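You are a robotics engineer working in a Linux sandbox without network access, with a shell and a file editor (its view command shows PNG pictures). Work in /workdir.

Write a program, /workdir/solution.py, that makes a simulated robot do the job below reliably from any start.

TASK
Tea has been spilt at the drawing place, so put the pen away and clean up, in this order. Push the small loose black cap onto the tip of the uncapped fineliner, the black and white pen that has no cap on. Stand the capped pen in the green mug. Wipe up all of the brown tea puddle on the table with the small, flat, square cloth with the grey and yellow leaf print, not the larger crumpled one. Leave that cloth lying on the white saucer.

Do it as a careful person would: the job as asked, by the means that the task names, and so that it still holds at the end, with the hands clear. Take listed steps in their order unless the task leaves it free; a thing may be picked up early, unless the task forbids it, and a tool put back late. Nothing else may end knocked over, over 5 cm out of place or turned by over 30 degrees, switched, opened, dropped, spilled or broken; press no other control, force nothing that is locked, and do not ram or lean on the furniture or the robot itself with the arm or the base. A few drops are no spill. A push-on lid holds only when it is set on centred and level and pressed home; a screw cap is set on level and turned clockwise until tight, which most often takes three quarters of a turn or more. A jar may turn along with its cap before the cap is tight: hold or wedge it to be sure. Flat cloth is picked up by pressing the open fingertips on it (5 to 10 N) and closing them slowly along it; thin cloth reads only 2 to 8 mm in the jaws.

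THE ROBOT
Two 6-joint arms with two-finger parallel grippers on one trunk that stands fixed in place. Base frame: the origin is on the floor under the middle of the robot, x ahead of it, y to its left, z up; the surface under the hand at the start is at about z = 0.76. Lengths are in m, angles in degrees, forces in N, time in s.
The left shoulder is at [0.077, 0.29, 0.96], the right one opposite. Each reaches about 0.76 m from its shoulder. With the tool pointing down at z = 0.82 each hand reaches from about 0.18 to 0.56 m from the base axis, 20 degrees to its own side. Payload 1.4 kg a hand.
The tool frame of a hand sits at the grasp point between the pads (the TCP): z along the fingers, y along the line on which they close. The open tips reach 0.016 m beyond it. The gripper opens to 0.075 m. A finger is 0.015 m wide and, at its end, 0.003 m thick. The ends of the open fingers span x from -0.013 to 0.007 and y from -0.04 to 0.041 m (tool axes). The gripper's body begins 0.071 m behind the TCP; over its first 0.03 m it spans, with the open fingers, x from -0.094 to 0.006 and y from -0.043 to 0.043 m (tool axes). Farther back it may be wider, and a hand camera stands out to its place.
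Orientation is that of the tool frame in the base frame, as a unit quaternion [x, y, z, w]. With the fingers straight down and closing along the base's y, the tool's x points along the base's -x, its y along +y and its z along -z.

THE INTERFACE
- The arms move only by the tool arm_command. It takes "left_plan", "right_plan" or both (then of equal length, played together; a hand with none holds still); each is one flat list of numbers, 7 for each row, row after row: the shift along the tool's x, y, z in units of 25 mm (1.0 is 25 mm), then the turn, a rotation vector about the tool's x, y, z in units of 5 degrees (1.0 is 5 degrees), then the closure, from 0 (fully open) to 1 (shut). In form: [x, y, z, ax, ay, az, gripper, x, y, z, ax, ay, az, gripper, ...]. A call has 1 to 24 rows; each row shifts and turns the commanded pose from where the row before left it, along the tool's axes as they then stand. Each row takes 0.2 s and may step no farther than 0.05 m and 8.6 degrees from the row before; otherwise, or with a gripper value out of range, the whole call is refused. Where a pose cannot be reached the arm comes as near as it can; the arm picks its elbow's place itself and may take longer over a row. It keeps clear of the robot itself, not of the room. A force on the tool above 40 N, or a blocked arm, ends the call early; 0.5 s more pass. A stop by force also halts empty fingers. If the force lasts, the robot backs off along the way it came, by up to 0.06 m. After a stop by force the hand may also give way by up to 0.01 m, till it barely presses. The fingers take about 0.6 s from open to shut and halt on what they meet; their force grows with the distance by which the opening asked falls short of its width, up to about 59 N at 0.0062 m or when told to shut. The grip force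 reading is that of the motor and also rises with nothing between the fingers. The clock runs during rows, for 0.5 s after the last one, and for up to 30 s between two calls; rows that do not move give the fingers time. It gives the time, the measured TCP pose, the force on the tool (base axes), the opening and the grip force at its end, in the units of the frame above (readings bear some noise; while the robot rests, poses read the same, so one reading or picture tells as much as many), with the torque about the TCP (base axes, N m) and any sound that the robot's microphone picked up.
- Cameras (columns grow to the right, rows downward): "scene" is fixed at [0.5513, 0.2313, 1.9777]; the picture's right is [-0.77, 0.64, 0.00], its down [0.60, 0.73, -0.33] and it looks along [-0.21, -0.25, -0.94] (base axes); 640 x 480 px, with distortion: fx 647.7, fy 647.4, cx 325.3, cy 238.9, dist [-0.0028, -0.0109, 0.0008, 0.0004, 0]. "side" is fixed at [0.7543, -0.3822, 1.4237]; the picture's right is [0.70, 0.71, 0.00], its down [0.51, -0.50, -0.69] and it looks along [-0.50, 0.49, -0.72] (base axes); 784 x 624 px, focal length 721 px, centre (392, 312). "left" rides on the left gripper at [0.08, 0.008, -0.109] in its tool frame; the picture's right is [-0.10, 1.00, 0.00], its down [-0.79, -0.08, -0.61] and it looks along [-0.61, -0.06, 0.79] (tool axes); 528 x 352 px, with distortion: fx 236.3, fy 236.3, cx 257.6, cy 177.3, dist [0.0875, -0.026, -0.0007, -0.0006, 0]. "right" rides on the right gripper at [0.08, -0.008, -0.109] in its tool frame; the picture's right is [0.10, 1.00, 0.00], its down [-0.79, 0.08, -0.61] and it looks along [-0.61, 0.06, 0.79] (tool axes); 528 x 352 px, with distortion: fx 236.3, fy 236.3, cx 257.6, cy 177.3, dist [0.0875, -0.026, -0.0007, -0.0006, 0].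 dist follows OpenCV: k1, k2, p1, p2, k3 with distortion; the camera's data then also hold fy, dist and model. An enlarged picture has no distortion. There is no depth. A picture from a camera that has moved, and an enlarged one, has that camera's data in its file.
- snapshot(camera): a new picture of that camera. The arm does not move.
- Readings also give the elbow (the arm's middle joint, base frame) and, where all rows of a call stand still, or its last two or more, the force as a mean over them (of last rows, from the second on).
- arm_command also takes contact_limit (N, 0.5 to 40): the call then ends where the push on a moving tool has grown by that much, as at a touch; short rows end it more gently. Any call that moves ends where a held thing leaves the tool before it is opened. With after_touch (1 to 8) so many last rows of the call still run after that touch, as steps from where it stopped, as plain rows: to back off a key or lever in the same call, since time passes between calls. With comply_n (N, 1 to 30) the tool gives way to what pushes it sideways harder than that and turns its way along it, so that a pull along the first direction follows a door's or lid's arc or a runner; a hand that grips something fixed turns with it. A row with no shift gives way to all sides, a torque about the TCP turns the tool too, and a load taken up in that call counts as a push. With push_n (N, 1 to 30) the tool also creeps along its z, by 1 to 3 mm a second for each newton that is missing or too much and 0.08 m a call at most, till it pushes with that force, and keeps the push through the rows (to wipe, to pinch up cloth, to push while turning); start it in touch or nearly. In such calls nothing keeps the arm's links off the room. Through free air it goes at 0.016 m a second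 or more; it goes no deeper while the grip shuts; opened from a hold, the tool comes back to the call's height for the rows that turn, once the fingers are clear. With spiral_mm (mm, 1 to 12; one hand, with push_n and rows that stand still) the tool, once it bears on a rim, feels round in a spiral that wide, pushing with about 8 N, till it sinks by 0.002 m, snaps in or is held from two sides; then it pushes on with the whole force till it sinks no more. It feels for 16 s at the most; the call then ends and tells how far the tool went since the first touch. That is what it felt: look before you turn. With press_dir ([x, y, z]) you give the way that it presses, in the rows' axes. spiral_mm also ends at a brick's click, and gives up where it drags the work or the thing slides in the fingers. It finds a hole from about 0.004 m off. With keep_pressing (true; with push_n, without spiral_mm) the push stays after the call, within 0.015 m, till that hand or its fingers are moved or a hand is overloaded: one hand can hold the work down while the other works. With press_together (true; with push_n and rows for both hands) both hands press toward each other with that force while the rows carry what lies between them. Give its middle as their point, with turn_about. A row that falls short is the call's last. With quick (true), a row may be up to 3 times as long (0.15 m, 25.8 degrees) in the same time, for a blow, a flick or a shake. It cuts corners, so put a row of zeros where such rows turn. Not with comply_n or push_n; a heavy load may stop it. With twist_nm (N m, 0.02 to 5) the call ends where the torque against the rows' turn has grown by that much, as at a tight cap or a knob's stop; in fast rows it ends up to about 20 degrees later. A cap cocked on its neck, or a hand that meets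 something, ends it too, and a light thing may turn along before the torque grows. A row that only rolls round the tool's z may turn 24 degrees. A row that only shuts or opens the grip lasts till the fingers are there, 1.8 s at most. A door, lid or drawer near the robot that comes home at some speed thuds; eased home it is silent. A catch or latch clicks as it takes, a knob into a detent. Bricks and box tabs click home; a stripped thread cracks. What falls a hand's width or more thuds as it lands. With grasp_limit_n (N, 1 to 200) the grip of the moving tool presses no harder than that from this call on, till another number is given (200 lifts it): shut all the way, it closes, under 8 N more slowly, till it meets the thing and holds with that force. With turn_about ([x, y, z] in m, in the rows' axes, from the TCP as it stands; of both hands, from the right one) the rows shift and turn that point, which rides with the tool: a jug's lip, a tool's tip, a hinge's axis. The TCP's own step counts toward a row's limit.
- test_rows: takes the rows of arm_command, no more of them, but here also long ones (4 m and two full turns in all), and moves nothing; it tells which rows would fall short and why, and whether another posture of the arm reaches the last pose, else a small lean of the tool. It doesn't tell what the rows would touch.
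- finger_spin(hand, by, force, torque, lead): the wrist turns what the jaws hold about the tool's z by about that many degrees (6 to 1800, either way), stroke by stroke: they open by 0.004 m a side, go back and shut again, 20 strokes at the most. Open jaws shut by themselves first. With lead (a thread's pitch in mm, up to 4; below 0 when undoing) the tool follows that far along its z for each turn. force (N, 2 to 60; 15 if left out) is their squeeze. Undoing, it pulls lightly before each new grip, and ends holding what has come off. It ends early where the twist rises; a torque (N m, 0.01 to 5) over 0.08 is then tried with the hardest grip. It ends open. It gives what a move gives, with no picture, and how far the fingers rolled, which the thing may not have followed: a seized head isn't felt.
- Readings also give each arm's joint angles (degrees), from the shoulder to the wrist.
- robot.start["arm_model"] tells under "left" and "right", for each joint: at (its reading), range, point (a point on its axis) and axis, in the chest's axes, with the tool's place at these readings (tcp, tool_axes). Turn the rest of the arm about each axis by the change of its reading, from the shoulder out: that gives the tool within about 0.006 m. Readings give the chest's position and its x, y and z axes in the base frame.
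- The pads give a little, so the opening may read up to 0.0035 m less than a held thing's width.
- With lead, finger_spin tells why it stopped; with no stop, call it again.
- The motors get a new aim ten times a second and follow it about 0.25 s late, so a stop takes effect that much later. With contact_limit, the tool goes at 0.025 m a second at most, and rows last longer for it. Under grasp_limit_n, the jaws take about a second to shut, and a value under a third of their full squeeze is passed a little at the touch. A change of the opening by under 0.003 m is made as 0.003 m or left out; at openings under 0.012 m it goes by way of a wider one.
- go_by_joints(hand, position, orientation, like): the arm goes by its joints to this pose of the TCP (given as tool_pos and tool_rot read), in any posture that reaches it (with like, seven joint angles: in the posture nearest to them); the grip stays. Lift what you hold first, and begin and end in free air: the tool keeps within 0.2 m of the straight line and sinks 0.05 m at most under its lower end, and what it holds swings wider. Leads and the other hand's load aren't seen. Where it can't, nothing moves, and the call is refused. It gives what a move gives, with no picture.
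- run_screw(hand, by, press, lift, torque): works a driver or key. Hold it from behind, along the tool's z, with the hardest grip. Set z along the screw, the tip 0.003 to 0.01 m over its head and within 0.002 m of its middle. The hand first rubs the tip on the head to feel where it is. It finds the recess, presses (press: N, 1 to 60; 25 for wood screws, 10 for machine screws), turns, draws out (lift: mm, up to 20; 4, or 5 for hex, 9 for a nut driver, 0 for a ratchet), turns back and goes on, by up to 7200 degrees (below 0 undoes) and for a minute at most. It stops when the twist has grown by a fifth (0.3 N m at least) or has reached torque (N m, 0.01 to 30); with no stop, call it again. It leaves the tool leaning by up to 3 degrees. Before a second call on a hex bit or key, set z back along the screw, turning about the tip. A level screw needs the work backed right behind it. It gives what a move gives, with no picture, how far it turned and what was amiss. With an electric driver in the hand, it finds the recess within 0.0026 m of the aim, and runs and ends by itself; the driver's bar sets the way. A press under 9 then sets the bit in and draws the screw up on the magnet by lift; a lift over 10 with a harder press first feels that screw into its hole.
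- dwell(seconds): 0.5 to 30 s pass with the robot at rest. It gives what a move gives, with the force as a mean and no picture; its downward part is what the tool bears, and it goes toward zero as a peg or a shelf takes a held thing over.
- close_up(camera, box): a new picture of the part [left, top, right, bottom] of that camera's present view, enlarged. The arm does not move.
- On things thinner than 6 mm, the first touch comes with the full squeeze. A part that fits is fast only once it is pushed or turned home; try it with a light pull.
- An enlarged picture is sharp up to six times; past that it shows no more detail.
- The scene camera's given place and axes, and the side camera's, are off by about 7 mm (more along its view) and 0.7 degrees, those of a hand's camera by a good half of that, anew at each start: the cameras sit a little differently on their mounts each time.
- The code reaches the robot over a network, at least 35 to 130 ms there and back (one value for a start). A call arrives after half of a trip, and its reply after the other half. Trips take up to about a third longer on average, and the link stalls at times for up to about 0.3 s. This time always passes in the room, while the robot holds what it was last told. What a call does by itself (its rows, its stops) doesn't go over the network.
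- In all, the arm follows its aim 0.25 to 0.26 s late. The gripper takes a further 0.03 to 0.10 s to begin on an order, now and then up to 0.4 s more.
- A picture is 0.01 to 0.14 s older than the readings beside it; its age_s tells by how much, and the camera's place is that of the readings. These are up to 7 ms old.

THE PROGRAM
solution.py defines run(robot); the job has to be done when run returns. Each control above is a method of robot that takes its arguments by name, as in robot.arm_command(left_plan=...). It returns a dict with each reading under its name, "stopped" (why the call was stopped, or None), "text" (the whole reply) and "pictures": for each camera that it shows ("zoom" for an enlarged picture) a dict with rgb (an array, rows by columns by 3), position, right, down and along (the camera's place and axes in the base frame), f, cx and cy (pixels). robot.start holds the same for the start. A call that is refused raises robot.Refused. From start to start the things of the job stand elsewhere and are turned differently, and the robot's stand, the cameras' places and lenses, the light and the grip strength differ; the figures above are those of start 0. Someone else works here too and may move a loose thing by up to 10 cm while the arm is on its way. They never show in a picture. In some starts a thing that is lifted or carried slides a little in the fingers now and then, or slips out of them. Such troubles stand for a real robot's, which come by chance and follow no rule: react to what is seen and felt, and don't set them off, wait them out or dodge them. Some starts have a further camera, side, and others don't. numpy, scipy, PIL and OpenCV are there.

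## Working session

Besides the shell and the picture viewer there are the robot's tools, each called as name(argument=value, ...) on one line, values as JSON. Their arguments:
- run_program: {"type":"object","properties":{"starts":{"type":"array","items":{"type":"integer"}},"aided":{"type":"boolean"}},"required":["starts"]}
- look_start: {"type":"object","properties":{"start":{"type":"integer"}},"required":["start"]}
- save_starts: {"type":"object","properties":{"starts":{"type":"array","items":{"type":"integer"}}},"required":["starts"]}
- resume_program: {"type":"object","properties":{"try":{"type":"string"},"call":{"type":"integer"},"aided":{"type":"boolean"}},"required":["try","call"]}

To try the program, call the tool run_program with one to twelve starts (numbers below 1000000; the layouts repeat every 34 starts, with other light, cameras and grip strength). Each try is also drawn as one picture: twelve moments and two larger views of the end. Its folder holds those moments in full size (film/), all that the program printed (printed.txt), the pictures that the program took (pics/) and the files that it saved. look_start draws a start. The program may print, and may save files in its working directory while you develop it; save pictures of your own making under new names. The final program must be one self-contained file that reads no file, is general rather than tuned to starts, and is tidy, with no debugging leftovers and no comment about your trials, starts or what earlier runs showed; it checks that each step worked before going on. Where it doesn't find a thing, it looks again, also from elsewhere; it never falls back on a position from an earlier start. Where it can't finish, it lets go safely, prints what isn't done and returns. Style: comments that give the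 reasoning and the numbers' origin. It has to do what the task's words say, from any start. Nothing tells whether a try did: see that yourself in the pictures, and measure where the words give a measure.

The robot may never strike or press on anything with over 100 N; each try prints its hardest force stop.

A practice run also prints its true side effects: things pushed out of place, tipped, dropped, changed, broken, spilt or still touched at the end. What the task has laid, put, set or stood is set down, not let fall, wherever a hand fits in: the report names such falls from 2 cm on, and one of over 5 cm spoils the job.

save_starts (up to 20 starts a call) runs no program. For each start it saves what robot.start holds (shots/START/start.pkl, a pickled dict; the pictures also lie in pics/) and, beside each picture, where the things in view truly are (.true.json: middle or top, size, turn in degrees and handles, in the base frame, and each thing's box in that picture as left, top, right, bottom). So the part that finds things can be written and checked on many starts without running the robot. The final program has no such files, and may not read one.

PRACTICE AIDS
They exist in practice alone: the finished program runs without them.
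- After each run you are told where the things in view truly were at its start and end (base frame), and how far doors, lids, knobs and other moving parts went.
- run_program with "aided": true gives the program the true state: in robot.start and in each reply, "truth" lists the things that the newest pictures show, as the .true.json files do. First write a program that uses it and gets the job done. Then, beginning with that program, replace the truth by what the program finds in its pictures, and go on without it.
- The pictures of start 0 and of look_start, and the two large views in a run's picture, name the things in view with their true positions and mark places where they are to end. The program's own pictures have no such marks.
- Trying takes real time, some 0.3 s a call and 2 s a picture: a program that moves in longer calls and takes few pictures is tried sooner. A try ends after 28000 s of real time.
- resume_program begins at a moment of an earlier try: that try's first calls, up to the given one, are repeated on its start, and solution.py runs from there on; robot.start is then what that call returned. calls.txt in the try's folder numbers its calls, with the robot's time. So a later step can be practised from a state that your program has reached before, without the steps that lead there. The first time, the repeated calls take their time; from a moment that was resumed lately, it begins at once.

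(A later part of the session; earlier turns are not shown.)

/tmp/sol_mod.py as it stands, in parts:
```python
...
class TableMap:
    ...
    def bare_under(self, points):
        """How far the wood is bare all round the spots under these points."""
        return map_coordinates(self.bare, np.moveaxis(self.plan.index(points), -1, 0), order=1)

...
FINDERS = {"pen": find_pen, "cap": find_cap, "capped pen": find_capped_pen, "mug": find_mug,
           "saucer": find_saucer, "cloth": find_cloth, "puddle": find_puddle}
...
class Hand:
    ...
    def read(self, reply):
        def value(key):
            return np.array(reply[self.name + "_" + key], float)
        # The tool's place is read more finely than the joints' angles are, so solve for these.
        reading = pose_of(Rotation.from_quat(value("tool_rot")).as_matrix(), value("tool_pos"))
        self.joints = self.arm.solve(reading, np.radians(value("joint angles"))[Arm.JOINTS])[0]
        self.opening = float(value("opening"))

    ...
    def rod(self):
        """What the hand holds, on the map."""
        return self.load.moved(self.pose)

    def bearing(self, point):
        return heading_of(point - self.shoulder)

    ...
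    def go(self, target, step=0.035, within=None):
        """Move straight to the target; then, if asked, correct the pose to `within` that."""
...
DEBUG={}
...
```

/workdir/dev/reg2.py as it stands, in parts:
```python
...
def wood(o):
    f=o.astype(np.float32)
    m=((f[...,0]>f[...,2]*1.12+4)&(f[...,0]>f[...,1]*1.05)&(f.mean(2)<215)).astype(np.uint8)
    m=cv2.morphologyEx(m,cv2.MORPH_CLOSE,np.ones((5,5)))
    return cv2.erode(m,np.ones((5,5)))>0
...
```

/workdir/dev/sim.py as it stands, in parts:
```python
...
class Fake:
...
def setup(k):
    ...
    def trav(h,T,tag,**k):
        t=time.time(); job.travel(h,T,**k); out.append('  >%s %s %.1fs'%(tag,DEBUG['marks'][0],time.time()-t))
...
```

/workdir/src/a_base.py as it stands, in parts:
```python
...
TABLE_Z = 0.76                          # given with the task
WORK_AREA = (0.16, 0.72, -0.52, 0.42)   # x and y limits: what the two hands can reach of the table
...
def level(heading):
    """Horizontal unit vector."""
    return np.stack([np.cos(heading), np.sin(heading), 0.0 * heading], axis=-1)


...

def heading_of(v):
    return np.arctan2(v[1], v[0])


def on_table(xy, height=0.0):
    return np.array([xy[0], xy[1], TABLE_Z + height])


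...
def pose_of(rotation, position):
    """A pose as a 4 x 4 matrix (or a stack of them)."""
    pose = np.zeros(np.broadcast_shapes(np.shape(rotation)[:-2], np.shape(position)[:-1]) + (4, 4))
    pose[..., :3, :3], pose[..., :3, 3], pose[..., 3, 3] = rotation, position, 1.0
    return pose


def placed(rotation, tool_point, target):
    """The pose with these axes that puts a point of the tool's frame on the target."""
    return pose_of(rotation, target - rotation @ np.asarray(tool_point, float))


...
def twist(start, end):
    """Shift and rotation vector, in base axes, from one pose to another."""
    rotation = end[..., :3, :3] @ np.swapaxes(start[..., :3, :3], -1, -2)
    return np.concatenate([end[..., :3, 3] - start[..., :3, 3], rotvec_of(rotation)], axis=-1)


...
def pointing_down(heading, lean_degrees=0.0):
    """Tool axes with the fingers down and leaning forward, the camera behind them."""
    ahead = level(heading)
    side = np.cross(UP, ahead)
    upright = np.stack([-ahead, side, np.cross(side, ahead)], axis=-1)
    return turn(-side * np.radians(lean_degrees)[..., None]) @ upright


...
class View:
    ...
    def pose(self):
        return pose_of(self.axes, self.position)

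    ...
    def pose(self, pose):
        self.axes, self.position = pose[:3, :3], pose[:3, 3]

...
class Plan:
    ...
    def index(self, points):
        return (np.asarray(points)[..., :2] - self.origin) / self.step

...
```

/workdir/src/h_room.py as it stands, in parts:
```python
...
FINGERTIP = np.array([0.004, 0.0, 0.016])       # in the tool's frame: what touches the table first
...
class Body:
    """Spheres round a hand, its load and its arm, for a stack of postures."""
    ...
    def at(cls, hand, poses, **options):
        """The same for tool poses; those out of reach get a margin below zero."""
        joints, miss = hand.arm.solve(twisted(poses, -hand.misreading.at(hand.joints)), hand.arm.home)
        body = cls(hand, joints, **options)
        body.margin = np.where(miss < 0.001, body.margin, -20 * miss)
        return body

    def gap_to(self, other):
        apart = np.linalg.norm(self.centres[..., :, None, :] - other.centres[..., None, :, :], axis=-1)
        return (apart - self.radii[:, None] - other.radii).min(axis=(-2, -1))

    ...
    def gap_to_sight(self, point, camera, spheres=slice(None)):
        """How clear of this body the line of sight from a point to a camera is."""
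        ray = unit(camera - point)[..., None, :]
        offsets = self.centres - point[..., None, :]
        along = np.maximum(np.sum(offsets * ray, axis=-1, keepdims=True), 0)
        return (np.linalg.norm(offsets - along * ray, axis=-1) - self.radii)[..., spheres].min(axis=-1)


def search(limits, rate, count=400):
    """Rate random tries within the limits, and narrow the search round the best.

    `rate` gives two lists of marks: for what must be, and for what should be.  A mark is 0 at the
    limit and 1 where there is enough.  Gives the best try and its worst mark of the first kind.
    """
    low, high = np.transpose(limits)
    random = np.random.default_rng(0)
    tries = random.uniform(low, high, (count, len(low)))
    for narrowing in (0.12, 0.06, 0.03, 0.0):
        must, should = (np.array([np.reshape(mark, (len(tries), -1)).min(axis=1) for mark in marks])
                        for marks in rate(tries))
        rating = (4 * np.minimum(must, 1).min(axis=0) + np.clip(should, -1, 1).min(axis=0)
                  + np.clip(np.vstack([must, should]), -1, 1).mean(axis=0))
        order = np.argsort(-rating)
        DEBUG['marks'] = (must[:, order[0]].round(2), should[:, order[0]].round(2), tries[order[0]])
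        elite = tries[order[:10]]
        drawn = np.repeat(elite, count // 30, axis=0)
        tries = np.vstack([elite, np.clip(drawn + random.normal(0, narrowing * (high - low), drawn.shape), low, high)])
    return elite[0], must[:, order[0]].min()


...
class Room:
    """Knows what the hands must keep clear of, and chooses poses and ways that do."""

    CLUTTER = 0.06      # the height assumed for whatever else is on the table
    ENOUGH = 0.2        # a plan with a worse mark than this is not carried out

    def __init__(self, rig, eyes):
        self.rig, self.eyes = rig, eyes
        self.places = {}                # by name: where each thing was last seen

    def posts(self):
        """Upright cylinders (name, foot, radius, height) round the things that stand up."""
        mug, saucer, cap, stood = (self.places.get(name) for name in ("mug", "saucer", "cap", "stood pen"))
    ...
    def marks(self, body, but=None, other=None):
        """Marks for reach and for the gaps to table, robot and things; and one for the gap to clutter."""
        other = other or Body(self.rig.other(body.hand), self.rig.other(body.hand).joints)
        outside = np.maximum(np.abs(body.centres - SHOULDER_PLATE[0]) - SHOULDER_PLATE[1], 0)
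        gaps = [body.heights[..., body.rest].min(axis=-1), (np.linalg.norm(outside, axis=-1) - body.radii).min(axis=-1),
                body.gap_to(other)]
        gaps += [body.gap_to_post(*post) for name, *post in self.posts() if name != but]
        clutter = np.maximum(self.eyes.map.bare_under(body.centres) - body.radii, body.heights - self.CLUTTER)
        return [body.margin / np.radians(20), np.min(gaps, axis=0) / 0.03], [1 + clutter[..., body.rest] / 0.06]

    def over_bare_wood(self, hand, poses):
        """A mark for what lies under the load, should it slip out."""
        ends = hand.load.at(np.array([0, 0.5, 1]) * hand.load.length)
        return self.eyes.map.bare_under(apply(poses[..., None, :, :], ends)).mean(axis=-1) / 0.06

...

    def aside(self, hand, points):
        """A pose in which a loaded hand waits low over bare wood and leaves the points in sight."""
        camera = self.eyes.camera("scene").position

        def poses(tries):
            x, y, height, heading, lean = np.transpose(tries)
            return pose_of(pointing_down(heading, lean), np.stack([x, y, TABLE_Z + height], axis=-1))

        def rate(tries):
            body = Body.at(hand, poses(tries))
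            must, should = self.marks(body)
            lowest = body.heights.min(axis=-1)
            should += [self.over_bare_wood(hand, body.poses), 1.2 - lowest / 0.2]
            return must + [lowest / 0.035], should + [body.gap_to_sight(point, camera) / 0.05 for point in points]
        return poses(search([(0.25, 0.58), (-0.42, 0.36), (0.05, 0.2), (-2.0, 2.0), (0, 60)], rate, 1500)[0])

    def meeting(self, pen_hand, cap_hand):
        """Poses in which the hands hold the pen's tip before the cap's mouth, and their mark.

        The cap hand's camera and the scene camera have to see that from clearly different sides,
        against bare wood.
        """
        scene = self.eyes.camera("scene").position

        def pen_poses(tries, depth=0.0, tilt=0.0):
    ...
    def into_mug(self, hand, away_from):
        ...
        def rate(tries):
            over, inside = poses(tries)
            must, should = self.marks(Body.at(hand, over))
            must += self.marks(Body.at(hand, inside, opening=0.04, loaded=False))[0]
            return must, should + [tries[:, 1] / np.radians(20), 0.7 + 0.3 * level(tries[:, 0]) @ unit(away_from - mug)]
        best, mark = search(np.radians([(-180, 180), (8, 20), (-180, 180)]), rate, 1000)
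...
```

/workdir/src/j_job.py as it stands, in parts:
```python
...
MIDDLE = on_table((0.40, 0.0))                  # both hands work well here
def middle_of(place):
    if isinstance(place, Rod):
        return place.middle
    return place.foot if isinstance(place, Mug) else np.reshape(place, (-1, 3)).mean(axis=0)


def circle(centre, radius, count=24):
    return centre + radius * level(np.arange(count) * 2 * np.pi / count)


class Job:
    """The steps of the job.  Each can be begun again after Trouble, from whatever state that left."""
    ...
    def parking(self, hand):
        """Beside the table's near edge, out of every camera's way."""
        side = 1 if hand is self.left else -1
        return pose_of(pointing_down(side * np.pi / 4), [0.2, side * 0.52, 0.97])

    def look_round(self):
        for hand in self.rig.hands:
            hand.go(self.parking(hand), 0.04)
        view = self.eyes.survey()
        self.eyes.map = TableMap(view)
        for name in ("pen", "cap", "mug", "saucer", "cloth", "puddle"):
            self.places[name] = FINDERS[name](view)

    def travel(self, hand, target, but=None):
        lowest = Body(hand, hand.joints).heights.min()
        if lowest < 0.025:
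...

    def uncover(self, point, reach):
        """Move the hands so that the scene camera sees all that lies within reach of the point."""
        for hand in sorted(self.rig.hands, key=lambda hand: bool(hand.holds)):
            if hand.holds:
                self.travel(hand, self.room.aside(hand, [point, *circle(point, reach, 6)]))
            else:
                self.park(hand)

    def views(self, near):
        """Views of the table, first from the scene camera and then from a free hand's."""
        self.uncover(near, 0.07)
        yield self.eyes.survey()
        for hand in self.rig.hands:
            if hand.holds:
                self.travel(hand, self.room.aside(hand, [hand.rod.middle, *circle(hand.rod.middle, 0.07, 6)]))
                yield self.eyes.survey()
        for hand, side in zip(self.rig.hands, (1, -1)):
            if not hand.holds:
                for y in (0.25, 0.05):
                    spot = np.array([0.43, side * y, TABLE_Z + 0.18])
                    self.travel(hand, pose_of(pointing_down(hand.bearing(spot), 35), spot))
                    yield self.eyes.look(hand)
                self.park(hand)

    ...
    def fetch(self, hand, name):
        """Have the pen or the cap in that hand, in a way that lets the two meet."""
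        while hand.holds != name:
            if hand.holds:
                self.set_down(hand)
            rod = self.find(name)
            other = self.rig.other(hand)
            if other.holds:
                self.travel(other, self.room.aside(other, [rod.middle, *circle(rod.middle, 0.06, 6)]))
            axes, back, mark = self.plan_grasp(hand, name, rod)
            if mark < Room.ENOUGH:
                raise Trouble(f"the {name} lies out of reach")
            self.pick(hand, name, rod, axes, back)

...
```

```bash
            raise Trouble("the mug is out of reach")
        self.travel(hand, over)
        self.check_places(hand)
        hand.go(over, 0.02, within=0.002)
        hand.go(inside, 0.012)
        self.places["stood pen"] = level(heading_of(-hand.rod.axis))
        hand.release(0.04)
        hand.go(shifted(hand.pose, -0.05 * hand.pose[:3, 2]), 0.015)
        self.park(hand)
        if not pen_in_mug(self.eyes.close("scene", mug.foot + MUG_HEIGHT * UP, 0.07), mug.foot):
            raise Trouble("the pen is not seen in the mug")

    # ------------------------------------------------------------------------------ cloth

    def plan_pinch(self, hand):
        """Best done square to the cloth's edges, which gives the shortest bundle."""
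        points = self.places["cloth"]
        edge = np.radians(cv2.minAreaRect(points[:, :2].astype(np.float32))[2])
        spot = on_table(middle_of(points))
        return self.room.axes_for(hand, spot, hand.bearing(spot) + np.array([-1.2, 1.2]), opening=FULL_OPENING,
                                  liked=lambda heading: 0.85 + 0.15 * np.cos(4 * (heading - edge)))

    def plan_wipe(self, hand, points):
        middle = middle_of(points)
        rim = points[np.argmax(points @ circle(np.zeros(3), 1.0, 8).T, axis=0)]
        return self.room.axes_for(hand, middle + 0.8 * (rim - middle) + 0.005 * UP, hand.bearing(middle) + np.array([-1.5, 1.5]),
                                  rolls=(-20, 20), opening=0.007, loaded=False)

    def plan_laying(self, hand):
        spot = self.places["saucer"] + SAUCER_HEIGHT * UP
        return self.room.axes_for(hand, spot, hand.bearing(spot) + np.array([-1.5, 1.5]), but="saucer", opening=0.05)

    def pinch(self, hand):
        """Press the open fingertips on the cloth and draw them together slowly."""
        axes, _ = self.plan_pinch(hand)
        spot = on_table(middle_of(self.places["cloth"]))
        hand.fingers(FULL_OPENING)
        self.travel(hand, placed(axes, FINGERTIP, spot + HOVER * UP))
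        self.check_places(hand)
        hand.go(placed(axes, FINGERTIP, spot + 0.025 * UP), 0.02, within=0.0015)
        self.check_places(hand)
        hand.go(placed(axes, FINGERTIP, spot + 0.003 * UP), 0.008)
        self.forget("cloth")
        resting = hand.command
        pressing = resting + hand.arm.give(hand.joints, FINGERTIP, -7 * UP)     # the task says 5 to 10 N
        self.rig.play({hand: np.linspace(resting, pressing, 6)[1:]})
        DEBUG['cloth'](self, hand, 'pressed')
        hand.fingers(0.0, 15, grasp_limit_n=200)
        DEBUG['cloth'](self, hand, 'shut')
        self.rig.play({hand: np.linspace(pressing, resting, 5)[1:]})
        if hand.opening < EMPTY:
            raise Trouble("the fingers did not gather the cloth")
        hand.holds, hand.load = "cloth", CLOTH_BUNDLE
        hand.go(shifted(hand.pose, 0.075 * UP), 0.015)
        DEBUG['cloth'](self, hand, 'lifted')

    def take_cloth(self, *plans):
        """The hand with the cloth, which can carry out the first plan and, if it may be, the others."""
        for _ in range(2):
            hand = self.holder_of("cloth")
            if hand and plans[0](hand)[1] > Room.ENOUGH:
                return hand
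            if hand:            # pass it to the other hand by way of the table
                self.set_down(hand)
            self.find("cloth")
            marks = {hand: [plan(hand)[1] for plan in (self.plan_pinch, *plans)] for hand in self.rig.hands}
            DEBUG['say']('cloth marks', {h.name: np.round(m, 2) for h, m in marks.items()})
            hand = max(marks, key=lambda hand: (*(mark > Room.ENOUGH for mark in marks[hand]), min(marks[hand])))
            if marks[hand][0] < Room.ENOUGH:
                raise Trouble("the cloth is out of reach")
            self.park(self.rig.other(hand))
            self.pinch(hand)
        return hand

    def rub(self, hand, points, slant):
        """Sweep the cloth over the points in strokes 12 mm apart, pressing it on lightly."""
        axes, _ = self.plan_wipe(hand, points)
        DEBUG['say']('wipe', DEBUG['marks'])
        across = level(heading_of(axes[:, 1]) + slant)      # sideways the leaning fingers do not dig in
        ahead = np.cross(across, UP)
        lines = np.linspace((points @ ahead).max(), (points @ ahead).min(), 2 + int(np.ptp(points @ ahead) / 0.012))
        corners = []
        for k, line in enumerate(lines):
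            near = points[np.abs(points @ ahead - line) < 0.012] @ across
            if len(near):
                corners += [on_table(line * ahead + end * across, 0.005) for end in (near.min() - 0.005, near.max() + 0.005)[::(-1) ** k]]
        spots = np.vstack([np.linspace(a, b, 2 + int(np.linalg.norm(b - a) / 0.01))[1:] for a, b in zip(corners, corners[1:])])
        # Draw the spots that lie too near the mug, or too far off, toward the one that is easiest.
        def ease(spots):
            return np.min(self.room.marks(Body.at(hand, placed(axes, FINGERTIP, spots), loaded=False))[0], axis=0)
        easiest = spots[np.argmax(ease(spots))]
        drawn = spots + np.linspace(0, 1, 21)[:, None, None] * (easiest - spots)
        spots = drawn[np.argmax(ease(drawn) > Room.ENOUGH, axis=0), np.arange(len(spots))]
        self.travel(hand, placed(axes, FINGERTIP, spots[0] + HOVER * UP))
        self.check_places(hand)
        hand.go(placed(axes, FINGERTIP, spots[0]), 0.012)
        postures = hand.joints_for(placed(axes, FINGERTIP, spots))
        going = np.gradient(spots, axis=0)
        forces = -4 * UP + 3 * going / np.maximum(np.linalg.norm(going, axis=1, keepdims=True), 0.004)
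        forces *= np.minimum(np.minimum(np.arange(len(spots)) + 1, np.arange(len(spots))[::-1]) / 2, 1)[:, None]
        self.rig.play({hand: hand.led(postures) + hand.arm.give(postures, FINGERTIP, forces)})
        DEBUG['cloth'](self, hand, 'rubbed')
        hand.go(shifted(hand.pose, HOVER * UP), 0.015)

    def wipe_tea(self):
        self.find("mug")
        self.find("saucer")
        puddle = self.find("puddle")
        hand = self.take_cloth(lambda hand: self.plan_wipe(hand, puddle), self.plan_laying)
        middle = middle_of(puddle)
        aside = self.room.aside(hand, [middle, *circle(middle, 0.06, 6)])
        if self.wet_view is None:
            self.travel(hand, aside)
            self.wet_view = self.eyes.close("scene", middle, 0.085)
        wet = puddle
        for slant in np.radians([0, 35, -35, 0]):
            self.rub(hand, wet, slant)
            self.travel(hand, aside)
            wet = tea_left(self.wet_view, self.eyes.close("scene", middle, 0.085), puddle)
            DEBUG['say']('tea left', len(wet), 'of', len(puddle))
            if not len(wet):
                return
        raise Trouble("some tea is left")

    wet_view = None

    def lay_cloth(self, hand, spot, axes):
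        self.travel(hand, placed(axes, FINGERTIP, spot + (HOVER + 0.02) * UP), but="saucer")
        self.check_places(hand)
        hand.go(placed(axes, FINGERTIP, spot + 0.015 * UP), 0.012)
        hand.release(0.05, 8)
        hand.go(shifted(hand.pose, (HOVER + 0.02) * UP), 0.015)

    def leave_cloth(self):
        self.find("mug")
        saucer = self.find("saucer")
        hand = self.take_cloth(self.plan_laying)
        self.lay_cloth(hand, saucer + 0.006 * UP, self.plan_laying(hand)[0])
        self.lost["cloth"] = saucer
        self.park(hand)
        self.places["cloth"] = find_cloth(self.eyes.close("scene", saucer, 0.12), area_round(saucer, 0.12))
        off = np.linalg.norm(middle_of(self.find("cloth"))[:2] - saucer[:2])
        DEBUG['say']('cloth off the saucer by', off)
        if off > 0.025:
            raise Trouble("the cloth does not lie on the saucer")

    # ------------------------------------------------------------------------------ all of it

    def let_go(self):
        for hand in self.rig.hands:
            try:
                if hand.holds:
                    self.set_down(hand)
                self.park(hand)
            except Trouble as trouble:
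                print(f"While letting go, {trouble}.")


def run(robot):
    job = Job(robot)
    job.look_round()
    steps = [("capping the pen", job.cap_pen), ("standing the pen in the mug", job.stand_pen),
             ("wiping up the tea", job.wipe_tea), ("leaving the cloth on the saucer", job.leave_cloth)]
    for name, step in steps:
        for _ in range(4):
            try:
                step()
                job.done.append(name)
                break
            except Trouble as trouble:
                DEBUG['say'](f"In {name}, {trouble}.")
        else:
            break
    job.let_go()
    print("Not done:", ", ".join(name for name, _ in steps if name not in job.done) or "nothing")
E
cat > dev/j.py <<'E'
# dev: hooks for the whole job
def mm(x): return (np.asarray(x)*1000).round(1)
_job_run=run
def _T(name):
    r=DEBUG['rec']
    for t in r.truth:
        if t['name']==name and 'centre' in t and t['centre'][1]<0.3: return t
def _crop(v,items,centre,reach,size=300):
    c=v.project(centre); r=reach/v.pixel_size(centre); k=size/(2*r)
    M=np.array([[k,0,size/2-k*c[0]],[0,k,size/2-k*c[1]]]); im=cv2.warpAffine(np.ascontiguousarray(np.clip(v.rgb,0,255).astype(np.uint8)[:,:,::-1]),M,(size,size),flags=cv2.INTER_CUBIC)
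    for o,rod in items:
        for pts,_ in o.parts(rod.front[None],rod.axis[None],v.position):
            for p in v.project(pts[0])@M[:,:2].T+M[:,2]: cv2.circle(im,tuple(np.round(p*4).astype(int).tolist()),4,(0,255,0),-1,cv2.LINE_AA,2)
    return im
DEBUG['crops']=[]
def _pick(job,hand,name,rod,seen,contrast,view):
    note('pick',name,'loc',view.located,DEBUG.get('locate'),'moved',mm(seen.middle-rod.middle)[:2],'%.1fdeg'%np.degrees(angle_between(seen.axis,rod.axis)),'c %.2f'%contrast,DEBUG.get('bare'))
    DEBUG['crops'].append(('%d %s %.2f'%(DEBUG['rec'].n,name,contrast),_crop(view,[(OUTLINES[name],seen)],rod.middle,0.025+rod.length/2)))
def _meet(job,hand,outline,seen,contrast,views):
    d=(seen.front-hand.rod.front)@hand.pose[:3,:3]
    s='%s d %s %.1fdeg c %.2f'%(hand.holds,mm(d),np.degrees(angle_between(seen.axis,hand.rod.axis)),contrast)
    if hand is job.left and contrast>=SEEN: DEBUG['m0']=(s,outline,seen); return
    first=DEBUG.pop('m0',None); note(first[0] if first else '',s)
    for v in views: DEBUG['crops'].append(('%d %.2f'%(DEBUG['rec'].n,contrast),_crop(v,[(outline,seen)]+([first[1:]] if first else []),job.right.rod.at(-0.015),0.045)))
def _tip(job,tag):
    p,c=job.left.rod,job.right.rod; s=''; tp,tc=_T('0.5 mm fineliner pen'),_T('pen cap')
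    if tp and tc and tag=='aim': s='true %s'%mm(((np.array(tp['centre'])+0.06*p.axis)-(np.array(tc['centre'])+0.019*c.axis))@basis(-c.axis,UP))
    note(tag,mm(job.tip_in_cap()),'%.1fdeg'%np.degrees(angle_between(p.axis,-c.axis)),s,job.rig.heard)
def _cloth(job,hand,tag):
    r=DEBUG['rec'].last
    note(tag,hand.name,'tip',mm(apply(hand.pose,FINGERTIP)),'open',mm(hand.opening),'F',r[hand.name+'_force'])
DEBUG.update(pick=_pick,meet=_meet,tip=_tip,cloth=_cloth,say=lambda *a:note(*a))
def experiment(robot):
    try: _job_run(robot)
    finally: pickle.dump(DEBUG['crops'],open('crops.pkl','wb')); note('cpu %.0f'%time.process_time())
E
cat > dev/build.py <<'E'
import glob,sys
def source(extra=()):
    s=''.join(open(f).read() for f in sorted(glob.glob('/workdir/src/*.py')))
    return s+'\nDEBUG={}\n'+''.join('\n'+open('/workdir/dev/'+e).read() for e in extra)
if __name__=='__main__':
    open('/workdir/solution.py','w').write(source(sys.argv[1:] or ['j.py','rec.py']))
E
python3 dev/build.py && python3 -c "
import ast;ast.parse(open('/workdir/solution.py').read())"
cat > dev/sim.py <<'E'
# offline: a fake robot that follows commands exactly; planning over layouts with the true places
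exec(open('/workdir/dev/off.py').read())
from tools_tab import truth
os.chdir('/workdir')
class Fake:
    def __init__(s,k):
        s.start=pickle.load(open(f'shots/{k}/start.pkl','rb')); s.n=0; s.rows=0
def setup(k):
    f=Fake(k); job=Job(f); rig=job.rig
    def play(paths,closure=None,**o):
        paths=rig.fine_enough(paths)
        for h,p in paths.items():
            h.command=p[-1]; h.joints=p[-1].copy(); f.rows+=len(p)
            if closure is not None: h.closure=closure; h.opening=max(0.075*(1-closure),0.008)
    rig.play=play
    T=truth(k); v=survey_of('008_start0'); base=np.array([0.416,0.084]); sh=np.array(T['0.5 mm fineliner pen']['centre'][:2])-base
    m=TableMap.__new__(TableMap); m.plan=MAP.plan.__class__.__new__(Plan); m.plan.origin=MAP.plan.origin+sh; m.plan.step=0.001
    bare=BARE.copy(); g=np.dstack(np.meshgrid(np.arange(bare.shape[0]),np.arange(bare.shape[1]),indexing='ij'))*0.001+m.plan.origin
    mug=T.get('mug') or {'centre':[0.55,-0.2,0],'yaw':0}; sau=T['saucer']
    for c,r in((mug['centre'],0.05),(sau['centre'],0.062)): bare&=np.linalg.norm(g-c[:2],axis=2)>r
    m.bare=cv2.distanceTransform(bare.astype(np.uint8),cv2.DIST_L2,3)*0.001; job.eyes.map=m
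    P=job.places; a=level(np.radians(-9)); P['pen']=Rod(on_table(base+sh,0.005)+0.06*a,a,PEN_LENGTH)
    P['cap']=Rod(on_table(np.array([0.339,0])+sh),-UP,CAP_LENGTH); P['mug']=Mug(on_table(mug['centre']),level(np.radians(mug['yaw']))); P['saucer']=on_table(sau['centre'])
    x,y=np.mgrid[-48:49:2,-48:49:2]*0.001; sq=np.stack([x.ravel(),y.ravel(),0*x.ravel()],1)
    P['cloth']=on_table(np.array([0.442,0.163])+sh)+sq@turn(UP*np.radians(-6)).T; P['puddle']=on_table(np.array([0.47,-0.05])+sh)+sq[np.linalg.norm(sq,axis=1)<0.042]
    for h in rig.hands: h.go(job.parking(h),0.04)
    return job,f
MAP=TableMap(survey_of('008_start0')); BARE=MAP.bare>0
BARE[100:420,230:480]=True
def desc(A): return 'hd %4.0f lean %2.0f'%(np.degrees(heading_of(np.cross(A[:,1],UP))),np.degrees(np.arccos(-A[2,2])))
if __name__=='__main__':
  for k in map(int,sys.argv[1:]):
    t=time.time(); job,f=setup(k); L,R=job.rig.hands; P=job.places; out=[]
    def trav(h,T,tag,**k):
        t=time.time(); job.travel(h,T,**k); out.append('  >%s %s %.1fs'%(tag,DEBUG['marks'][0],time.time()-t))
    for h,n in((L,'pen'),(R,'cap')):
        rod=P[n]
        if n=='cap': T=job.room.aside(L,[rod.middle,*circle(rod.middle,0.06,6)]); out.append('aside %s %s'%(DEBUG['marks'][2].round(2),DEBUG['marks'][1].min())); trav(L,T,'aside')
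        A,back,mark=job.plan_grasp(h,n,rod); out.append('%s %s %.2f'%(n,desc(A),mark))
        G=placed(A,(0,0,0.012),rod.at(back)) if rod.stands else placed(A,FINGERTIP,on_table(rod.at(back),-0.001))
        trav(h,shifted(G,HOVER*UP),n); h.go(G); h.fingers(0); h.holds=n; h.load=rod.moved(np.linalg.inv(G)); del P[n]; h.go(shifted(G,0.045*UP))
    pp,cp,mark=job.room.meeting(L,R); out.append('meet %.2f %s %s should %.2f'%(mark,DEBUG['marks'][2][:3].round(2),np.degrees(DEBUG['marks'][2][3:]).round(),DEBUG['marks'][1].min()))
    trav(R,cp,'R'); trav(L,shifted(pp,0.05*R.rod.axis),'L'); L.go(shifted(pp,-0.023*R.rod.axis))
    pen=L.rod.reversed().moved(np.linalg.inv(R.pose)); R.holds,R.load='capped pen',Rod(pen.front,pen.axis,CAPPED_LENGTH)
    L.release(0.035); L.go(shifted(L.pose,-0.045*L.pose[:3,2])); trav(L,job.parking(L),'park')
    over,ins,mark=job.room.into_mug(R,middle_of(P['puddle'])); out.append('mug %.2f %s %s'%(mark,np.degrees(DEBUG['marks'][2]).round(),desc(ins[:3,:3])))
    trav(R,over,'mug'); R.go(ins); P['stood pen']=level(heading_of(-R.rod.axis)); R.release(0.04); R.go(shifted(R.pose,-0.05*R.pose[:3,2])); trav(R,job.parking(R),'park')
    for h in(L,R):
        s=h.name
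        for plan in(job.plan_pinch,lambda h:job.plan_wipe(h,P['puddle']),job.plan_laying):
            A,m=plan(h); s+=' | %s %5.2f'%(desc(A),m)
        out.append(s)
    print('== %d  %.0fs rows %d'%(k,time.time()-t,f.rows)); print('\n'.join(o for o in out if len(sys.argv)<4 or not o.startswith('  >') or min(map(float,o[o.index('[')+1:o.index(']')].split()))<0.6))
E
sed -i 's/^PEN=.*//' dev/off.py; python3 dev/sim.py 0 2
```

```text
== 0  7s rows 186
pen hd   -9 lean 17 1.18
  >pen [2.38 2.65 2.24] 0.3s
aside [ 0.53  0.08  0.08 -1.43 55.17] 1.01
  >aside [6.25 2.18 1.36] 0.3s
cap hd   29 lean 20 1.07
  >cap [2.29 1.3  2.56] 0.3s
meet 1.03 [ 0.39 -0.03  0.88] [-80.  35.  12. 129.] should 1.03
  >R [7.7  1.43 1.21] 0.4s
  >L [5.57 1.29 1.17] 0.3s
  >park [2.81 1.48 3.51] 0.3s
mug 0.83 [58. 11. -2.] hd   61 lean 32
  >mug [3.51 1.03 2.28] 0.4s
  >park [2.07 1.7  5.79] 0.2s
left | hd   -5 lean 20  1.03 | hd    3 lean 27  1.02 | hd  -59 lean 20  1.55
right | hd   79 lean 31  1.04 | hd   -7 lean 29  1.03 | hd   87 lean 20  1.59
== 2  8s rows 197
pen hd   -9 lean 17 1.18
  >pen [2.41 2.56 2.22] 0.3s
aside [ 0.57  0.02  0.07 -1.44 39.18] 1.02
  >aside [5.55 1.58 1.23] 0.3s
cap hd   66 lean 24 1.00
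  >cap [2.22 1.3  2.92] 0.3s
meet 1.17 [ 0.34 -0.09  0.87] [-74.  19.  28. 131.] should 1.01
  >R [5.02 1.24 1.01] 0.4s
  >L [5.41 1.34 1.28] 0.3s
  >park [3.12 1.04 3.69] 0.3s
mug 0.81 [69.  8. -1.] hd   70 lean 33
  >mug [3.79 1.11 2.43] 0.4s
  >park [2.44 1.5  5.67] 0.3s
left | hd   -7 lean 20  1.03 | hd  -37 lean 43  1.00 | hd  -36 lean 39  0.87
right | hd   66 lean 37  1.01 | hd   -8 lean 42  0.96 | hd   60 lean 33  1.01
```

```bash
cd /workdir && python3 - <<'E'
p='src/h_room.py'; s=open(p).read()
s=s.replace('''    CLUTTER = 0.06      # the height assumed for whatever else is on the table
''','''    # Whatever else is on the table is taken to be low on this side of the job's things, or they
    # would be out of reach, and of any height beyond them.
    CLUTTER = 0.06
''').replace('''last seen

    def posts''','''last seen
        self.far = WORK_AREA[1]         # how far ahead the job's things lie

    def posts''').replace('''        clutter = np.maximum(self.eyes.map.bare_under(body.centres) - body.radii, body.heights - self.CLUTTER)
        return [body.margin / np.radians(20), np.min(gaps, axis=0) / 0.03], [1 + clutter[..., body.rest] / 0.06]
''','''        clutter = np.maximum(self.eyes.map.bare_under(body.centres) - body.radii,
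                             np.minimum(body.heights - self.CLUTTER, self.far - body.centres[..., 0]))
        return [body.margin / np.radians(20), np.min(gaps, axis=0) / 0.025], [0.7 + clutter[..., body.rest] / 0.06]
''').replace('''            should += [self.over_bare_wood(hand, body.poses), 1.2 - lowest / 0.2]
''','''            should += [self.over_bare_wood(hand, body.poses), 1.2 - lowest / 0.2,
                       1 - np.linalg.norm(twist(hand.pose, body.poses) * [3, 3, 3, 0.1, 0.1, 0.1], axis=1) / 4]
''').replace("search([(0.25, 0.58), (-0.42, 0.36), (0.05, 0.2), (-2.0, 2.0), (0, 60)]","search([(0.25, self.far), (-0.42, 0.36), (0.05, 0.2), (-2.0, 2.0), (0, 45)]")
s=s.replace('''            must += self.marks(Body.at(hand, inside, opening=0.04, loaded=False))[0]
''','''            must += [1.5 * mark for mark in self.marks(Body.at(hand, inside, opening=0.04, loaded=False))[0]]
''')
open(p,'w').write(s)
p='src/j_job.py'; s=open(p).read()
s=s.replace('''            self.places[name] = FINDERS[name](view)

    def travel''','''            self.places[name] = FINDERS[name](view)
        self.room.far = max([MIDDLE[0]] + [middle_of(place)[0] for place in self.places.values() if place is not None])

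    def travel''')
open(p,'w').write(s)
p='dev/sim.py'; s=open(p).read()
s=s.replace("    for h in rig.hands: h.go(job.parking(h),0.04)\n","    for h in rig.hands: h.go(job.parking(h),0.04)\n    job.room.far=max(middle_of(p)[0] for p in P.values())\n")
open(p,'w').write(s)
E
(python3 dev/sim.py $(seq 0 16) > /tmp/s1.txt 2>&1 &  python3 dev/sim.py $(seq 17 33) > /tmp/s2.txt 2>&1; wait); cat /tmp/s1.txt /tmp/s2.txt | tr '\n' ';' | sed 's/==/\n/g' | cut -c1-520; python3 dev/build.py
```

```text
Traceback (most recent call last):;  File "/workdir/dev/sim.py", line 42, in <module>;    trav(h,shifted(G,HOVER*UP),n); h.go(G); h.fingers(0); h.holds=n; h.load=rod.moved(np.linalg.inv(G)); del P[n]; h.go(shifted(G,0.045*UP));    ~~~~^^^^^^^^^^^^^^^^^^^^^^^^^;  File "/workdir/dev/sim.py", line 36, in trav;    t=time.time(); job.travel(h,T,**k); out.append('  >%s %s %.1fs'%(tag,DEBUG['marks'][0],time.time()-t));                   ~~~~~~~~~~^^^^^^^^^;  File "/tmp/sol_mod.py", line 1401, in travel;    self.room.trave
```

```bash
cd /workdir && python3 - <<'E'
p='src/h_room.py'; s=open(p).read()
s=s.replace('''        rating = (4 * np.minimum(must, 1).min(axis=0) + np.clip(should, -1, 1).min(axis=0)
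                  + np.clip(np.vstack([must, should]), -1, 1).mean(axis=0))
        order = np.argsort(-rating)
''','''        order = np.argsort(np.sum(6 * np.maximum(1 - must, 0) ** 2, axis=0) + np.sum(np.clip(1 - should, 0, 2) ** 2, axis=0))
''')
a=s.index('    def aside('); b=s.index('    def meeting(')
s=s[:a]+'''    def aside(self, hand, point):
        """A pose in which a loaded hand waits low over bare wood.  It leaves what lies round the
        point in the scene camera's sight, and room for the other hand to work there."""
        camera, other = self.eyes.camera("scene").position, self.rig.other(hand)
        worker = Body.at(other, placed(pointing_down(other.bearing(point), 25), FINGERTIP, point))

        def poses(tries):
            x, y, height, heading, lean = np.transpose(tries)
            return pose_of(pointing_down(heading, lean), np.stack([x, y, TABLE_Z + height], axis=-1))

        def rate(tries):
            body = Body.at(hand, poses(tries))
            must, should = self.marks(body)
            lowest = body.heights.min(axis=-1)
            should += [self.over_bare_wood(hand, body.poses), 1.2 - lowest / 0.2, body.gap_to(worker) / 0.04,
                       np.min([body.gap_to_sight(spot, camera) for spot in circle(point, 0.05, 6)], axis=0) / 0.03,
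                       1 - np.linalg.norm(body.poses[:, :3, 3] - hand.pose[:3, 3], axis=1) / 0.6]
            return must + [lowest / 0.035], should
        return poses(search([(0.25, self.far), (-0.42, 0.36), (0.05, 0.2), (-2.0, 2.0), (0, 45)], rate, 2000)[0])

'''+s[b:]
s=s.replace("[0.7 + clutter[..., body.rest] / 0.06]","[1 + clutter[..., body.rest] / 0.06]")
open(p,'w').write(s)
p='src/j_job.py'; s=open(p).read()
s=s.replace('''def circle(centre, radius, count=24):
    return centre + radius * level(np.arange(count) * 2 * np.pi / count)


''','')
s=s.replace("self.room.aside(hand, [point, *circle(point, reach, 6)])","self.room.aside(hand, point)").replace("def uncover(self, point, reach):","def uncover(self, point):").replace("self.uncover(near, 0.07)","self.uncover(near)")
s=s.replace("self.room.aside(hand, [hand.rod.middle, *circle(hand.rod.middle, 0.07, 6)])","self.room.aside(hand, on_table(hand.rod.middle))")
s=s.replace("self.room.aside(other, [rod.middle, *circle(rod.middle, 0.06, 6)])","self.room.aside(other, rod.middle)")
s=s.replace("self.room.aside(hand, [middle, *circle(middle, 0.06, 6)])","self.room.aside(hand, middle)")
open(p,'w').write(s)
p='src/a_base.py'; s=open(p).read()
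s=s.replace('''def heading_of(v):''','''def circle(centre, radius, count=24):
    return centre + radius * level(np.arange(count) * 2 * np.pi / count)


def heading_of(v):''')
open(p,'w').write(s)
p='dev/sim.py'; s=open(p).read()
s=s.replace("[rod.middle,*circle(rod.middle,0.06,6)]","rod.middle").replace("DEBUG['marks'][1].min())); trav(L,T,'aside')","DEBUG['marks'][1])); trav(L,T,'aside')")
s=s.replace("  for k in map(int,sys.argv[1:]):\n    t=time.time(); job,f=setup(k); L,R=job.rig.hands; P=job.places; out=[]\n","  for k in map(int,sys.argv[1:]):\n   try:\n    t=time.time(); job,f=setup(k); L,R=job.rig.hands; P=job.places; out=[]\n")
s=s.replace("    print('== %d","   except Trouble as e: out.append('TROUBLE %s %s'%(e,DEBUG['marks']))\n   if 1:\n    print('== %d")
open(p,'w').write(s)
E
(python3 dev/sim.py $(seq 0 16) > /tmp/s1.txt 2>&1 &  python3 dev/sim.py $(seq 17 33) > /tmp/s2.txt 2>&1; wait); cat /tmp/s1.txt /tmp/s2.txt | tr '\n' ';' | sed 's/==/\n/g; s/  */ /g; s/lean //g; s/hd //g; s/pen -9 1[0-9] 1.4[0-9];//g' | cut -c1-420; python3 dev/build.py
```

```text
 0 8s rows 188;aside [ 0.5 0.08 0.09 -1.64 39.24] [0.93 0.94 0.92 1.85 1.24 0.84];cap 29 20 1.28;meet 1.05 [ 0.39 -0.03 0.88] [-71. 30. 6. 132.] should 1.04;mug 0.98 [58. 20. -8.] 66 40;left | -3 20 1.23 | 6 23 0.98 | -78 21 1.56;right | 69 29 1.03 | 10 22 1.01 | 64 21 1.91;
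 1 8s rows 182;aside [ 0.46 0.02 0.08 -1.3 40.28] [1.07 1.01 0.97 1.02 1.23 0.9 ];cap 33 22 1.01;meet 1.06 [ 0.36 -0.09 0.87] [-85. 27. -33. 125.] should 1.01;mug 1.00 [64. 20. -8.] 71 42;left | -95 20 1.23 | -6 29 0.98 | -65 42 -1.04;right | 77 21 1.10 | -1 24 0.97 | -61 21 1.90;
 2 9s rows 199;aside [ 0.48 0.12 0.07 -1.05 34.86] [1.16 0.98 0.99 1.02 2.11 0.88];cap 80 20 1.38;meet 1.40 [ 0.37 -0.06 0.89] [-99. 19. -10. 129.] should 1.01;mug 0.99 [63. 19. -9.] 72 40;left | -5 20 1.23 | -9 34 1.02 | -34 39 0.97;right | 66 37 1.02 | 1 35 0.94 | -30 19 0.98;
 3 9s rows 195;aside [ 0.51 0.02 0.07 -1.41 38.57] [1.1 1.01 0.98 1. 1.92 0.9 ];cap 34 21 1.00;meet 1.20 [ 0.39 -0.1 0.88] [-110. 25. 32. 121.] should 0.99;mug 0.98 [44. 18. -2.] 46 39;left | -7 20 1.23 | -45 37 1.15 | -63 42 -1.67;right | 69 29 1.11 | -3 24 1.10 | 79 21 1.72;
 4 7s rows 188;aside [ 0.45 0.07 0.08 -1.46 45. ] [1.13 0.97 0.98 1.03 1.67 0.91];cap 36 24 1.00;meet 1.04 [ 0.39 -0.04 0.89] [-109. 23. 20. 123.] should 1.01;mug 0.95 [37. 17. 1.] 36 40;left | -3 20 1.23 | -60 22 1.13 | -37 21 1.53;right | 72 29 1.16 | 57 20 1.28 | 114 21 1.49;
 5 8s rows 184;aside [ 0.5 0.08 0.07 -1.58 44.27] [0.96 0.92 1. 1.95 0.98 0.84];cap 29 20 1.28;meet 1.20 [ 0.39 -0.09 0.89] [-99. 29. 39. 120.] should 1.01;mug 0.97 [39. 17. -1.] 40 37;left | -6 20 1.23 | -36 22 1.09 | -65 27 1.07;right | 72 29 1.14 | 23 20 1.28 | 55 21 1.92;
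 6 9s rows 189;aside [ 0.46 0.11 0.07 -1.35 45. ] [1.06 1.07 1. 0.99 1.29 0.89];cap 81 20 1.04;meet 1.12 [0.39 0.03 0.86] [-101. 23. 20. 123.] should 1.00;mug 0.97 [30. 18. 1.] 29 38;left | -5 20 1.23 | -54 20 1.43 | -35 21 1.09;right | 66 37 1.03 | 24 20 1.43 | -46 21 1.45;
 7 9s rows 180;aside [ 0.53 0.02 0.07 -1.05 42.31] [1.01 1.03 1.02 1.32 1.05 0.87];cap 58 20 1.51;meet 1.36 [ 0.42 -0.08 0.87] [-93. 27. 16. 137.] should 1.06;mug 0.99 [65. 19. 34.] 33 38;left | -7 20 1.23 | -49 38 1.21 | -57 33 1.02;right | 69 29 1.12 | 24 20 1.43 | 93 21 1.73;
 8 9s rows 195;aside [ 0.51 0.12 0.08 -1.21 42.17] [1.23 1.01 0.98 1.05 2.06 0.9 ];cap 35 20 1.04;meet 1.19 [ 0.3 -0.09 0.86] [-86. 23. -3. 124.] should 1.00;mug 1.00 [60. 20. -9.] 69 40;left | -6 20 1.23 | -48 24 1.00 | -56 21 1.92;right | 54 42 -0.24 | 7 25 1.22 | 112 21 1.75;
 9 9s rows 179;aside [ 0.52 0.07 0.06 -1.15 31.3 ] [1.24 0.97 1. 0.96 2.03 0.89];cap 63 20 1.02;meet 1.03 [ 0.34 -0.1 0.86] [-67. 26. 3. 123.] should 1.02;mug 0.98 [52. 19. -1.] 53 38;left | -8 20 1.23 | -37 30 1.05 | -64 42 0.99;right | 60 36 1.00 | 31 20 1.41 | 84 21 1.72;
 10 8s rows 183;aside [ 0.5 0.07 0.08 -1.43 44.83] [1.4 0.97 0.99 1. 1.65 0.92];cap 30 23 1.00;meet 1.10 [ 0.37 -0.1 0.85] [-63. 21. -37. 129.] should 1.06;mug 1.00 [61. 20. -7.] 68 44;left | -5 20 1.23 | -37 30 1.03 | -55 42 -0.95;right | 63 36 1.00 | 37 20 1.41 | 83 21 1.74;
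 11 7s rows 178;aside [ 0.48 0.02 0.07 -1.04 37.35] [1.04 0.96 0.98 1.26 0.95 0.87];cap 24 20 1.09;meet 1.12 [ 0.39 -0.1 0.86] [-68. 24. -22. 129.] should 1.08;mug 1.00 [55. 20. -2.] 56 40;left | -4 20 1.23 | -38 29 1.15 | -65 22 1.06;right | 77 21 1.04 | -31 20 1.43 | -66 21 1.40;
 12 8s rows 192;pen -9 19 1.22;aside [ 0.41 0.12 0.08 -1.35 40.6 ] [1.17 1.01 0.97 1.04 1.36 0.89];cap 81 20 1.19;meet 1.10 [ 0.35 -0.04 0.89] [-87. 23. -18. 125.] should 1.01;mug 1.00 [61. 20. -5.] 66 40;left | -5 20 1.23 | -30 20 1.33 | -63 26 1.05;right | 68 31 0.99 | 40 20 1.43 | 101 21 1.38;
 13 9s rows 196;aside [ 0.47 0.12 0.07 -1.32 39.73] [1.17 1.01 1. 0.97 1.72 0.89];cap 69 20 1.02;meet 1.46 [ 0.34 -0.09 0.87] [-74. 19. 28. 131.] should 1.00;mug 1.00 [ 66. 20. -12.] 77 40;left | -5 20 1.23 | -36 20 1.28 | -55 29 1.01;right | 63 37 1.00 | 24 20 1.43 | 92 21 1.73;
 14 7s rows 195;pen -9 19 1.22;aside [ 0.27 0.21 0.08 -1.53 27.97] [1.55 0.91 0.92 0.98 1.11 0.82];cap 71 20 1.41;meet 1.26 [ 0.39 -0.08 0.89] [-103. 27. 19. 137.] should 1.00;mug 0.98 [42. 19. -3.] 45 38;left | -5 20 1.23 | 4 20 1.34 | -145 21 1.07;right | 68 31 1.00 | 41 20 1.18 | 109 21 1.40;
 15 7s rows 191;pen -9 19 1.22;aside [ 0.43 0.12 0.07 -1.27 28.6 ] [1.12 1.04 0.98 0.99 2.71 0.87];cap 71 20 1.43;meet 1.16 [ 0.31 -0.03 0.86] [-77. 24. -19. 119.] should 0.92;mug 1.00 [ 64. 20. -10.] 74 40;left | -5 20 1.23 | -39 20 1.43 | -67 21 1.92;right | 68 31 1.02 | -17 20 1.43 | -52 21 1.43;
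 16 7s rows 189;aside [ 0.52 0.07 0.06 -1.01 38.03] [0.99 0.98 1.02 0.98 1.52 0.89];cap 63 20 1.01;meet 1.63 [ 0.36 -0.01 0.89] [-73. 24. -21. 129.] should 1.01;mug 1.00 [60. 20. -8.] 68 40;left | -5 20 1.23 | -37 30 1.02 | -10 21 1.45;right | 63 36 0.99 | 16 20 1.37 | 110 21 1.75;
 17 9s rows 171;aside [ 0.37 0.12 0.07 -1.49 45. ] [1.38 0.94 0.99 1. 0.98 0.81];cap -16 20 1.54;meet 1.06 [ 0.37 -0.06 0.88] [-69. 29. 26. 130.] should 1.05;mug 1.00 [63. 20. 37.] 28 38;left | -7 20 1.23 | -45 37 1.14 | -59 26 1.02;right | 69 29 1.11 | 75 20 1.20 | 100 21 1.74;
 18 7s rows 189;aside [ 0.53 0.06 0.08 -1.09 45. ] [1.04 1.12 0.98 1.22 1.32 0.87];cap 63 20 1.32;meet 1.03 [ 0.41 -0.01 0.87] [-91. 30. -4. 126.] should 1.08;mug 0.96 [39. 18. -1.] 41 37;left | -5 20 1.23 | -48 31 0.99 | -11 21 1.30;right | 63 36 1.00 | 11 20 1.08 | 109 21 1.74;
 19 8s rows 182;aside [ 0.46 0.02 0.07 -1.12 42.14] [1.09 1. 1.01 1.05 1.55 0.89];cap 48 20 1.02;meet 1.49 [ 0.39 -0.07 0.89] [-108. 30. 21. 118.] should 1.00;mug 0.98 [45. 18. -1.] 46 38;left | -4 20 1.23 | -35 43 0.76 | -62 25 1.10;right | 77 21 1.12 | -33 43 0.76 | 58 21 1.92;
 20 9s rows 185;aside [ 0.51 0.12 0.08 -1.23 41.27] [1.17 0.98 0.95 1.06 1.51 0.9 ];cap 33 21 1.01;meet 1.01 [0.41 0.02 0.87] [-86. 29. 15. 123.] should 1.01;mug 0.99 [45. 19. -2.] 48 39;left | -6 20 1.23 | -52 25 1.03 | -48 21 1.92;right | 46 42 -0.31 | 7 25 1.20 | 117 21 1.75;
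 21 7s rows 183;aside [ 0.46 0.12 0.08 -1.14 31.93] [1.09 0.97 0.91 0.99 1. 0.89];cap 30 20 1.10;meet 1.38 [ 0.4 -0.06 0.89] [-93. 30. 23. 127.] should 1.01;mug 0.97 [37. 18. -1.] 39 37;left | -5 20 1.23 | -54 20 1.43 | -77 21 1.92;right | 66 37 1.01 | 36 20 1.43 | 70 21 1.92;
 22 9s rows 181;aside [ 0.48 0.07 0.07 -1.33 42.57] [0.98 0.99 0.99 1.39 1.05 0.87];cap 29 20 1.28;meet 1.20 [ 0.43 -0.07 0.88] [-90. 30. 25. 127.] should 1.02;mug 0.92 [28. 16. -0.] 28 35;left | -3 20 1.23 | -60 22 1.14 | -107 21 1.77;right | 72 29 1.15 | 32 20 1.43 | 43 21 1.16;
 23 9s rows 181;aside [ 0.38 0.12 0.07 -1.57 40.71] [1.4 0.89 1.03 1.04 0.92 0.81];cap 58 20 1.38;meet 1.08 [ 0.42 -0.1 0.88] [-94. 32. 23. 121.] should 1.05;mug 0.95 [44. 18. -3.] 48 37;left | -7 20 1.23 | -41 38 1.24 | -54 38 0.99;right | 69 29 1.10 | -10 19 1.12 | 88 21 1.73;
 24 9s rows 182;aside [ 0.32 0.17 0.06 -1.55 32.21] [1.56 0.89 1.03 1. 0.89 0.81];cap 29 20 1.28;meet 1.46 [ 0.34 -0.09 0.87] [-74. 19. 28. 131.] should 1.02;mug 1.00 [58. 20. 4.] 55 41;left | -3 20 1.23 | -60 22 1.13 | -58 29 1.09;right | 69 29 1.03 | 32 20 1.43 | -45 21 1.10;
 25 8s rows 190;aside [ 0.48 0.08 0.1 -1.1 43.1 ] [0.97 0.94 0.88 1.65 1.03 0.85];cap 29 20 1.28;meet 1.18 [ 0.35 -0.03 0.89] [-104. 29. -5. 127.] should 1.03;mug 0.97 [44. 18. -2.] 46 37;left | -3 20 1.23 | -60 22 1.11 | -68 21 1.84;right | 69 29 1.04 | 32 20 1.43 | 78 21 1.88;
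 26 9s rows 175;aside [ 0.5 0.12 0.08 -1.32 40.73] [1.02 1.03 0.94 0.97 2.6 0.91];cap 35 25 0.99;meet 1.09 [ 0.36 -0.04 0.88] [-71. 30. -16. 119.] should 0.96;mug 1.00 [87. 20. 28.] 60 44;left | -6 20 1.23 | -14 25 1.13 | -60 27 1.07;right | 40 42 -0.29 | 25 26 0.98 | 97 21 1.72;
 27 9s rows 193;aside [ 0.45 0.12 0.08 -1.32 40.73] [0.96 1. 0.94 0.98 2.29 0.9 ];cap 81 28 0.90;meet 1.02 [ 0.4 -0.02 0.89] [-108. 24. 18. 121.] should 0.96;mug 0.91 [43. 15. 3.] 40 42;left | -5 20 1.23 | -54 20 1.43 | -137 21 1.39;right | 66 37 1.02 | 39 20 1.43 | 52 21 1.92;
 28 9s rows 188;aside [ 0.52 0.07 0.06 -1.05 28.93] [1.22 1. 0.99 1.06 2.21 0.88];cap 63 20 1.28;meet 1.14 [ 0.34 -0.06 0.88] [-91. 24. -30. 123.] should 1.02;mug 1.00 [57. 20. -4.] 61 40;left | -8 20 1.23 | -64 31 1.00 | -63 42 -0.56;right | 60 36 1.01 | 11 20 1.03 | 83 21 1.73;
 29 9s rows 182;aside [ 0.5 0.02 0.08 -1.48 44.91] [1.11 1.06 0.96 0.99 1.1 0.91];cap 43 25 1.00;meet 1.10 [ 0.37 -0.1 0.85] [-63. 21. -37. 129.] should 1.01;mug 1.00 [57. 20. 6.] 51 45;left | -7 20 1.23 | -41 38 1.24 | -62 42 -2.16;right | 69 29 1.12 | 34 20 1.43 | 77 21 1.72;
 30 9s rows 197;aside [ 0.5 0.12 0.07 -1.37 44.43] [1.35 0.99 0.99 0.99 2.5 0.91];cap 27 22 0.99;meet 1.10 [ 0.41 -0.07 0.88] [-111. 20. 27. 124.] should 0.98;mug 1.00 [54. 19. -5.] 59 41;left | -6 20 1.23 | -52 25 1.06 | -67 21 1.34;right | 48 42 -0.30 | 15 24 1.07 | 105 21 1.73;
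 31 7s rows 184;aside [ 0.46 0.07 0.07 -1.53 43.2 ] [1. 0.98 1. 1.08 1.07 0.9 ];cap 35 20 1.10;meet 1.38 [ 0.4 -0.06 0.89] [-93. 30. 23. 127.] should 1.02;mug 0.98 [36. 18. -2.] 38 38;left | -3 20 1.23 | -60 22 1.10 | -84 21 1.65;right | 69 29 1.03 | -26 20 1.38 | -46 21 1.16;
 32 8s rows 189;aside [ 0.45 0.03 0.08 -1.46 41.97] [0.98 0.93 0.97 1.03 1.82 0.92];cap 44 24 1.00;meet 1.09 [ 0.35 -0.1 0.86] [-98. 22. 23. 125.] should 0.99;mug 1.00 [56. 20. -0.] 56 44;left | -95 20 1.23 | -29 30 0.95 | -60 21 1.03;right | 77 21 1.10 | -23 29 0.98 | 87 21 1.92;
 33 7s rows 193;aside [ 0.47 0.12 0.07 -1.32 39.73] [1.17 1.01 1. 0.97 2.14 0.89];cap 69 20 1.02;meet 1.09 [ 0.3 -0.1 0.87] [-81. 23. -39. 125.] should 1.01;mug 1.00 [60. 20. -4.] 64 40;left | -6 20 1.23 | -36 20 1.28 | -56 21 1.00;right | 66 37 1.00 | 24 20 1.43 | 49 21 1.47;
```

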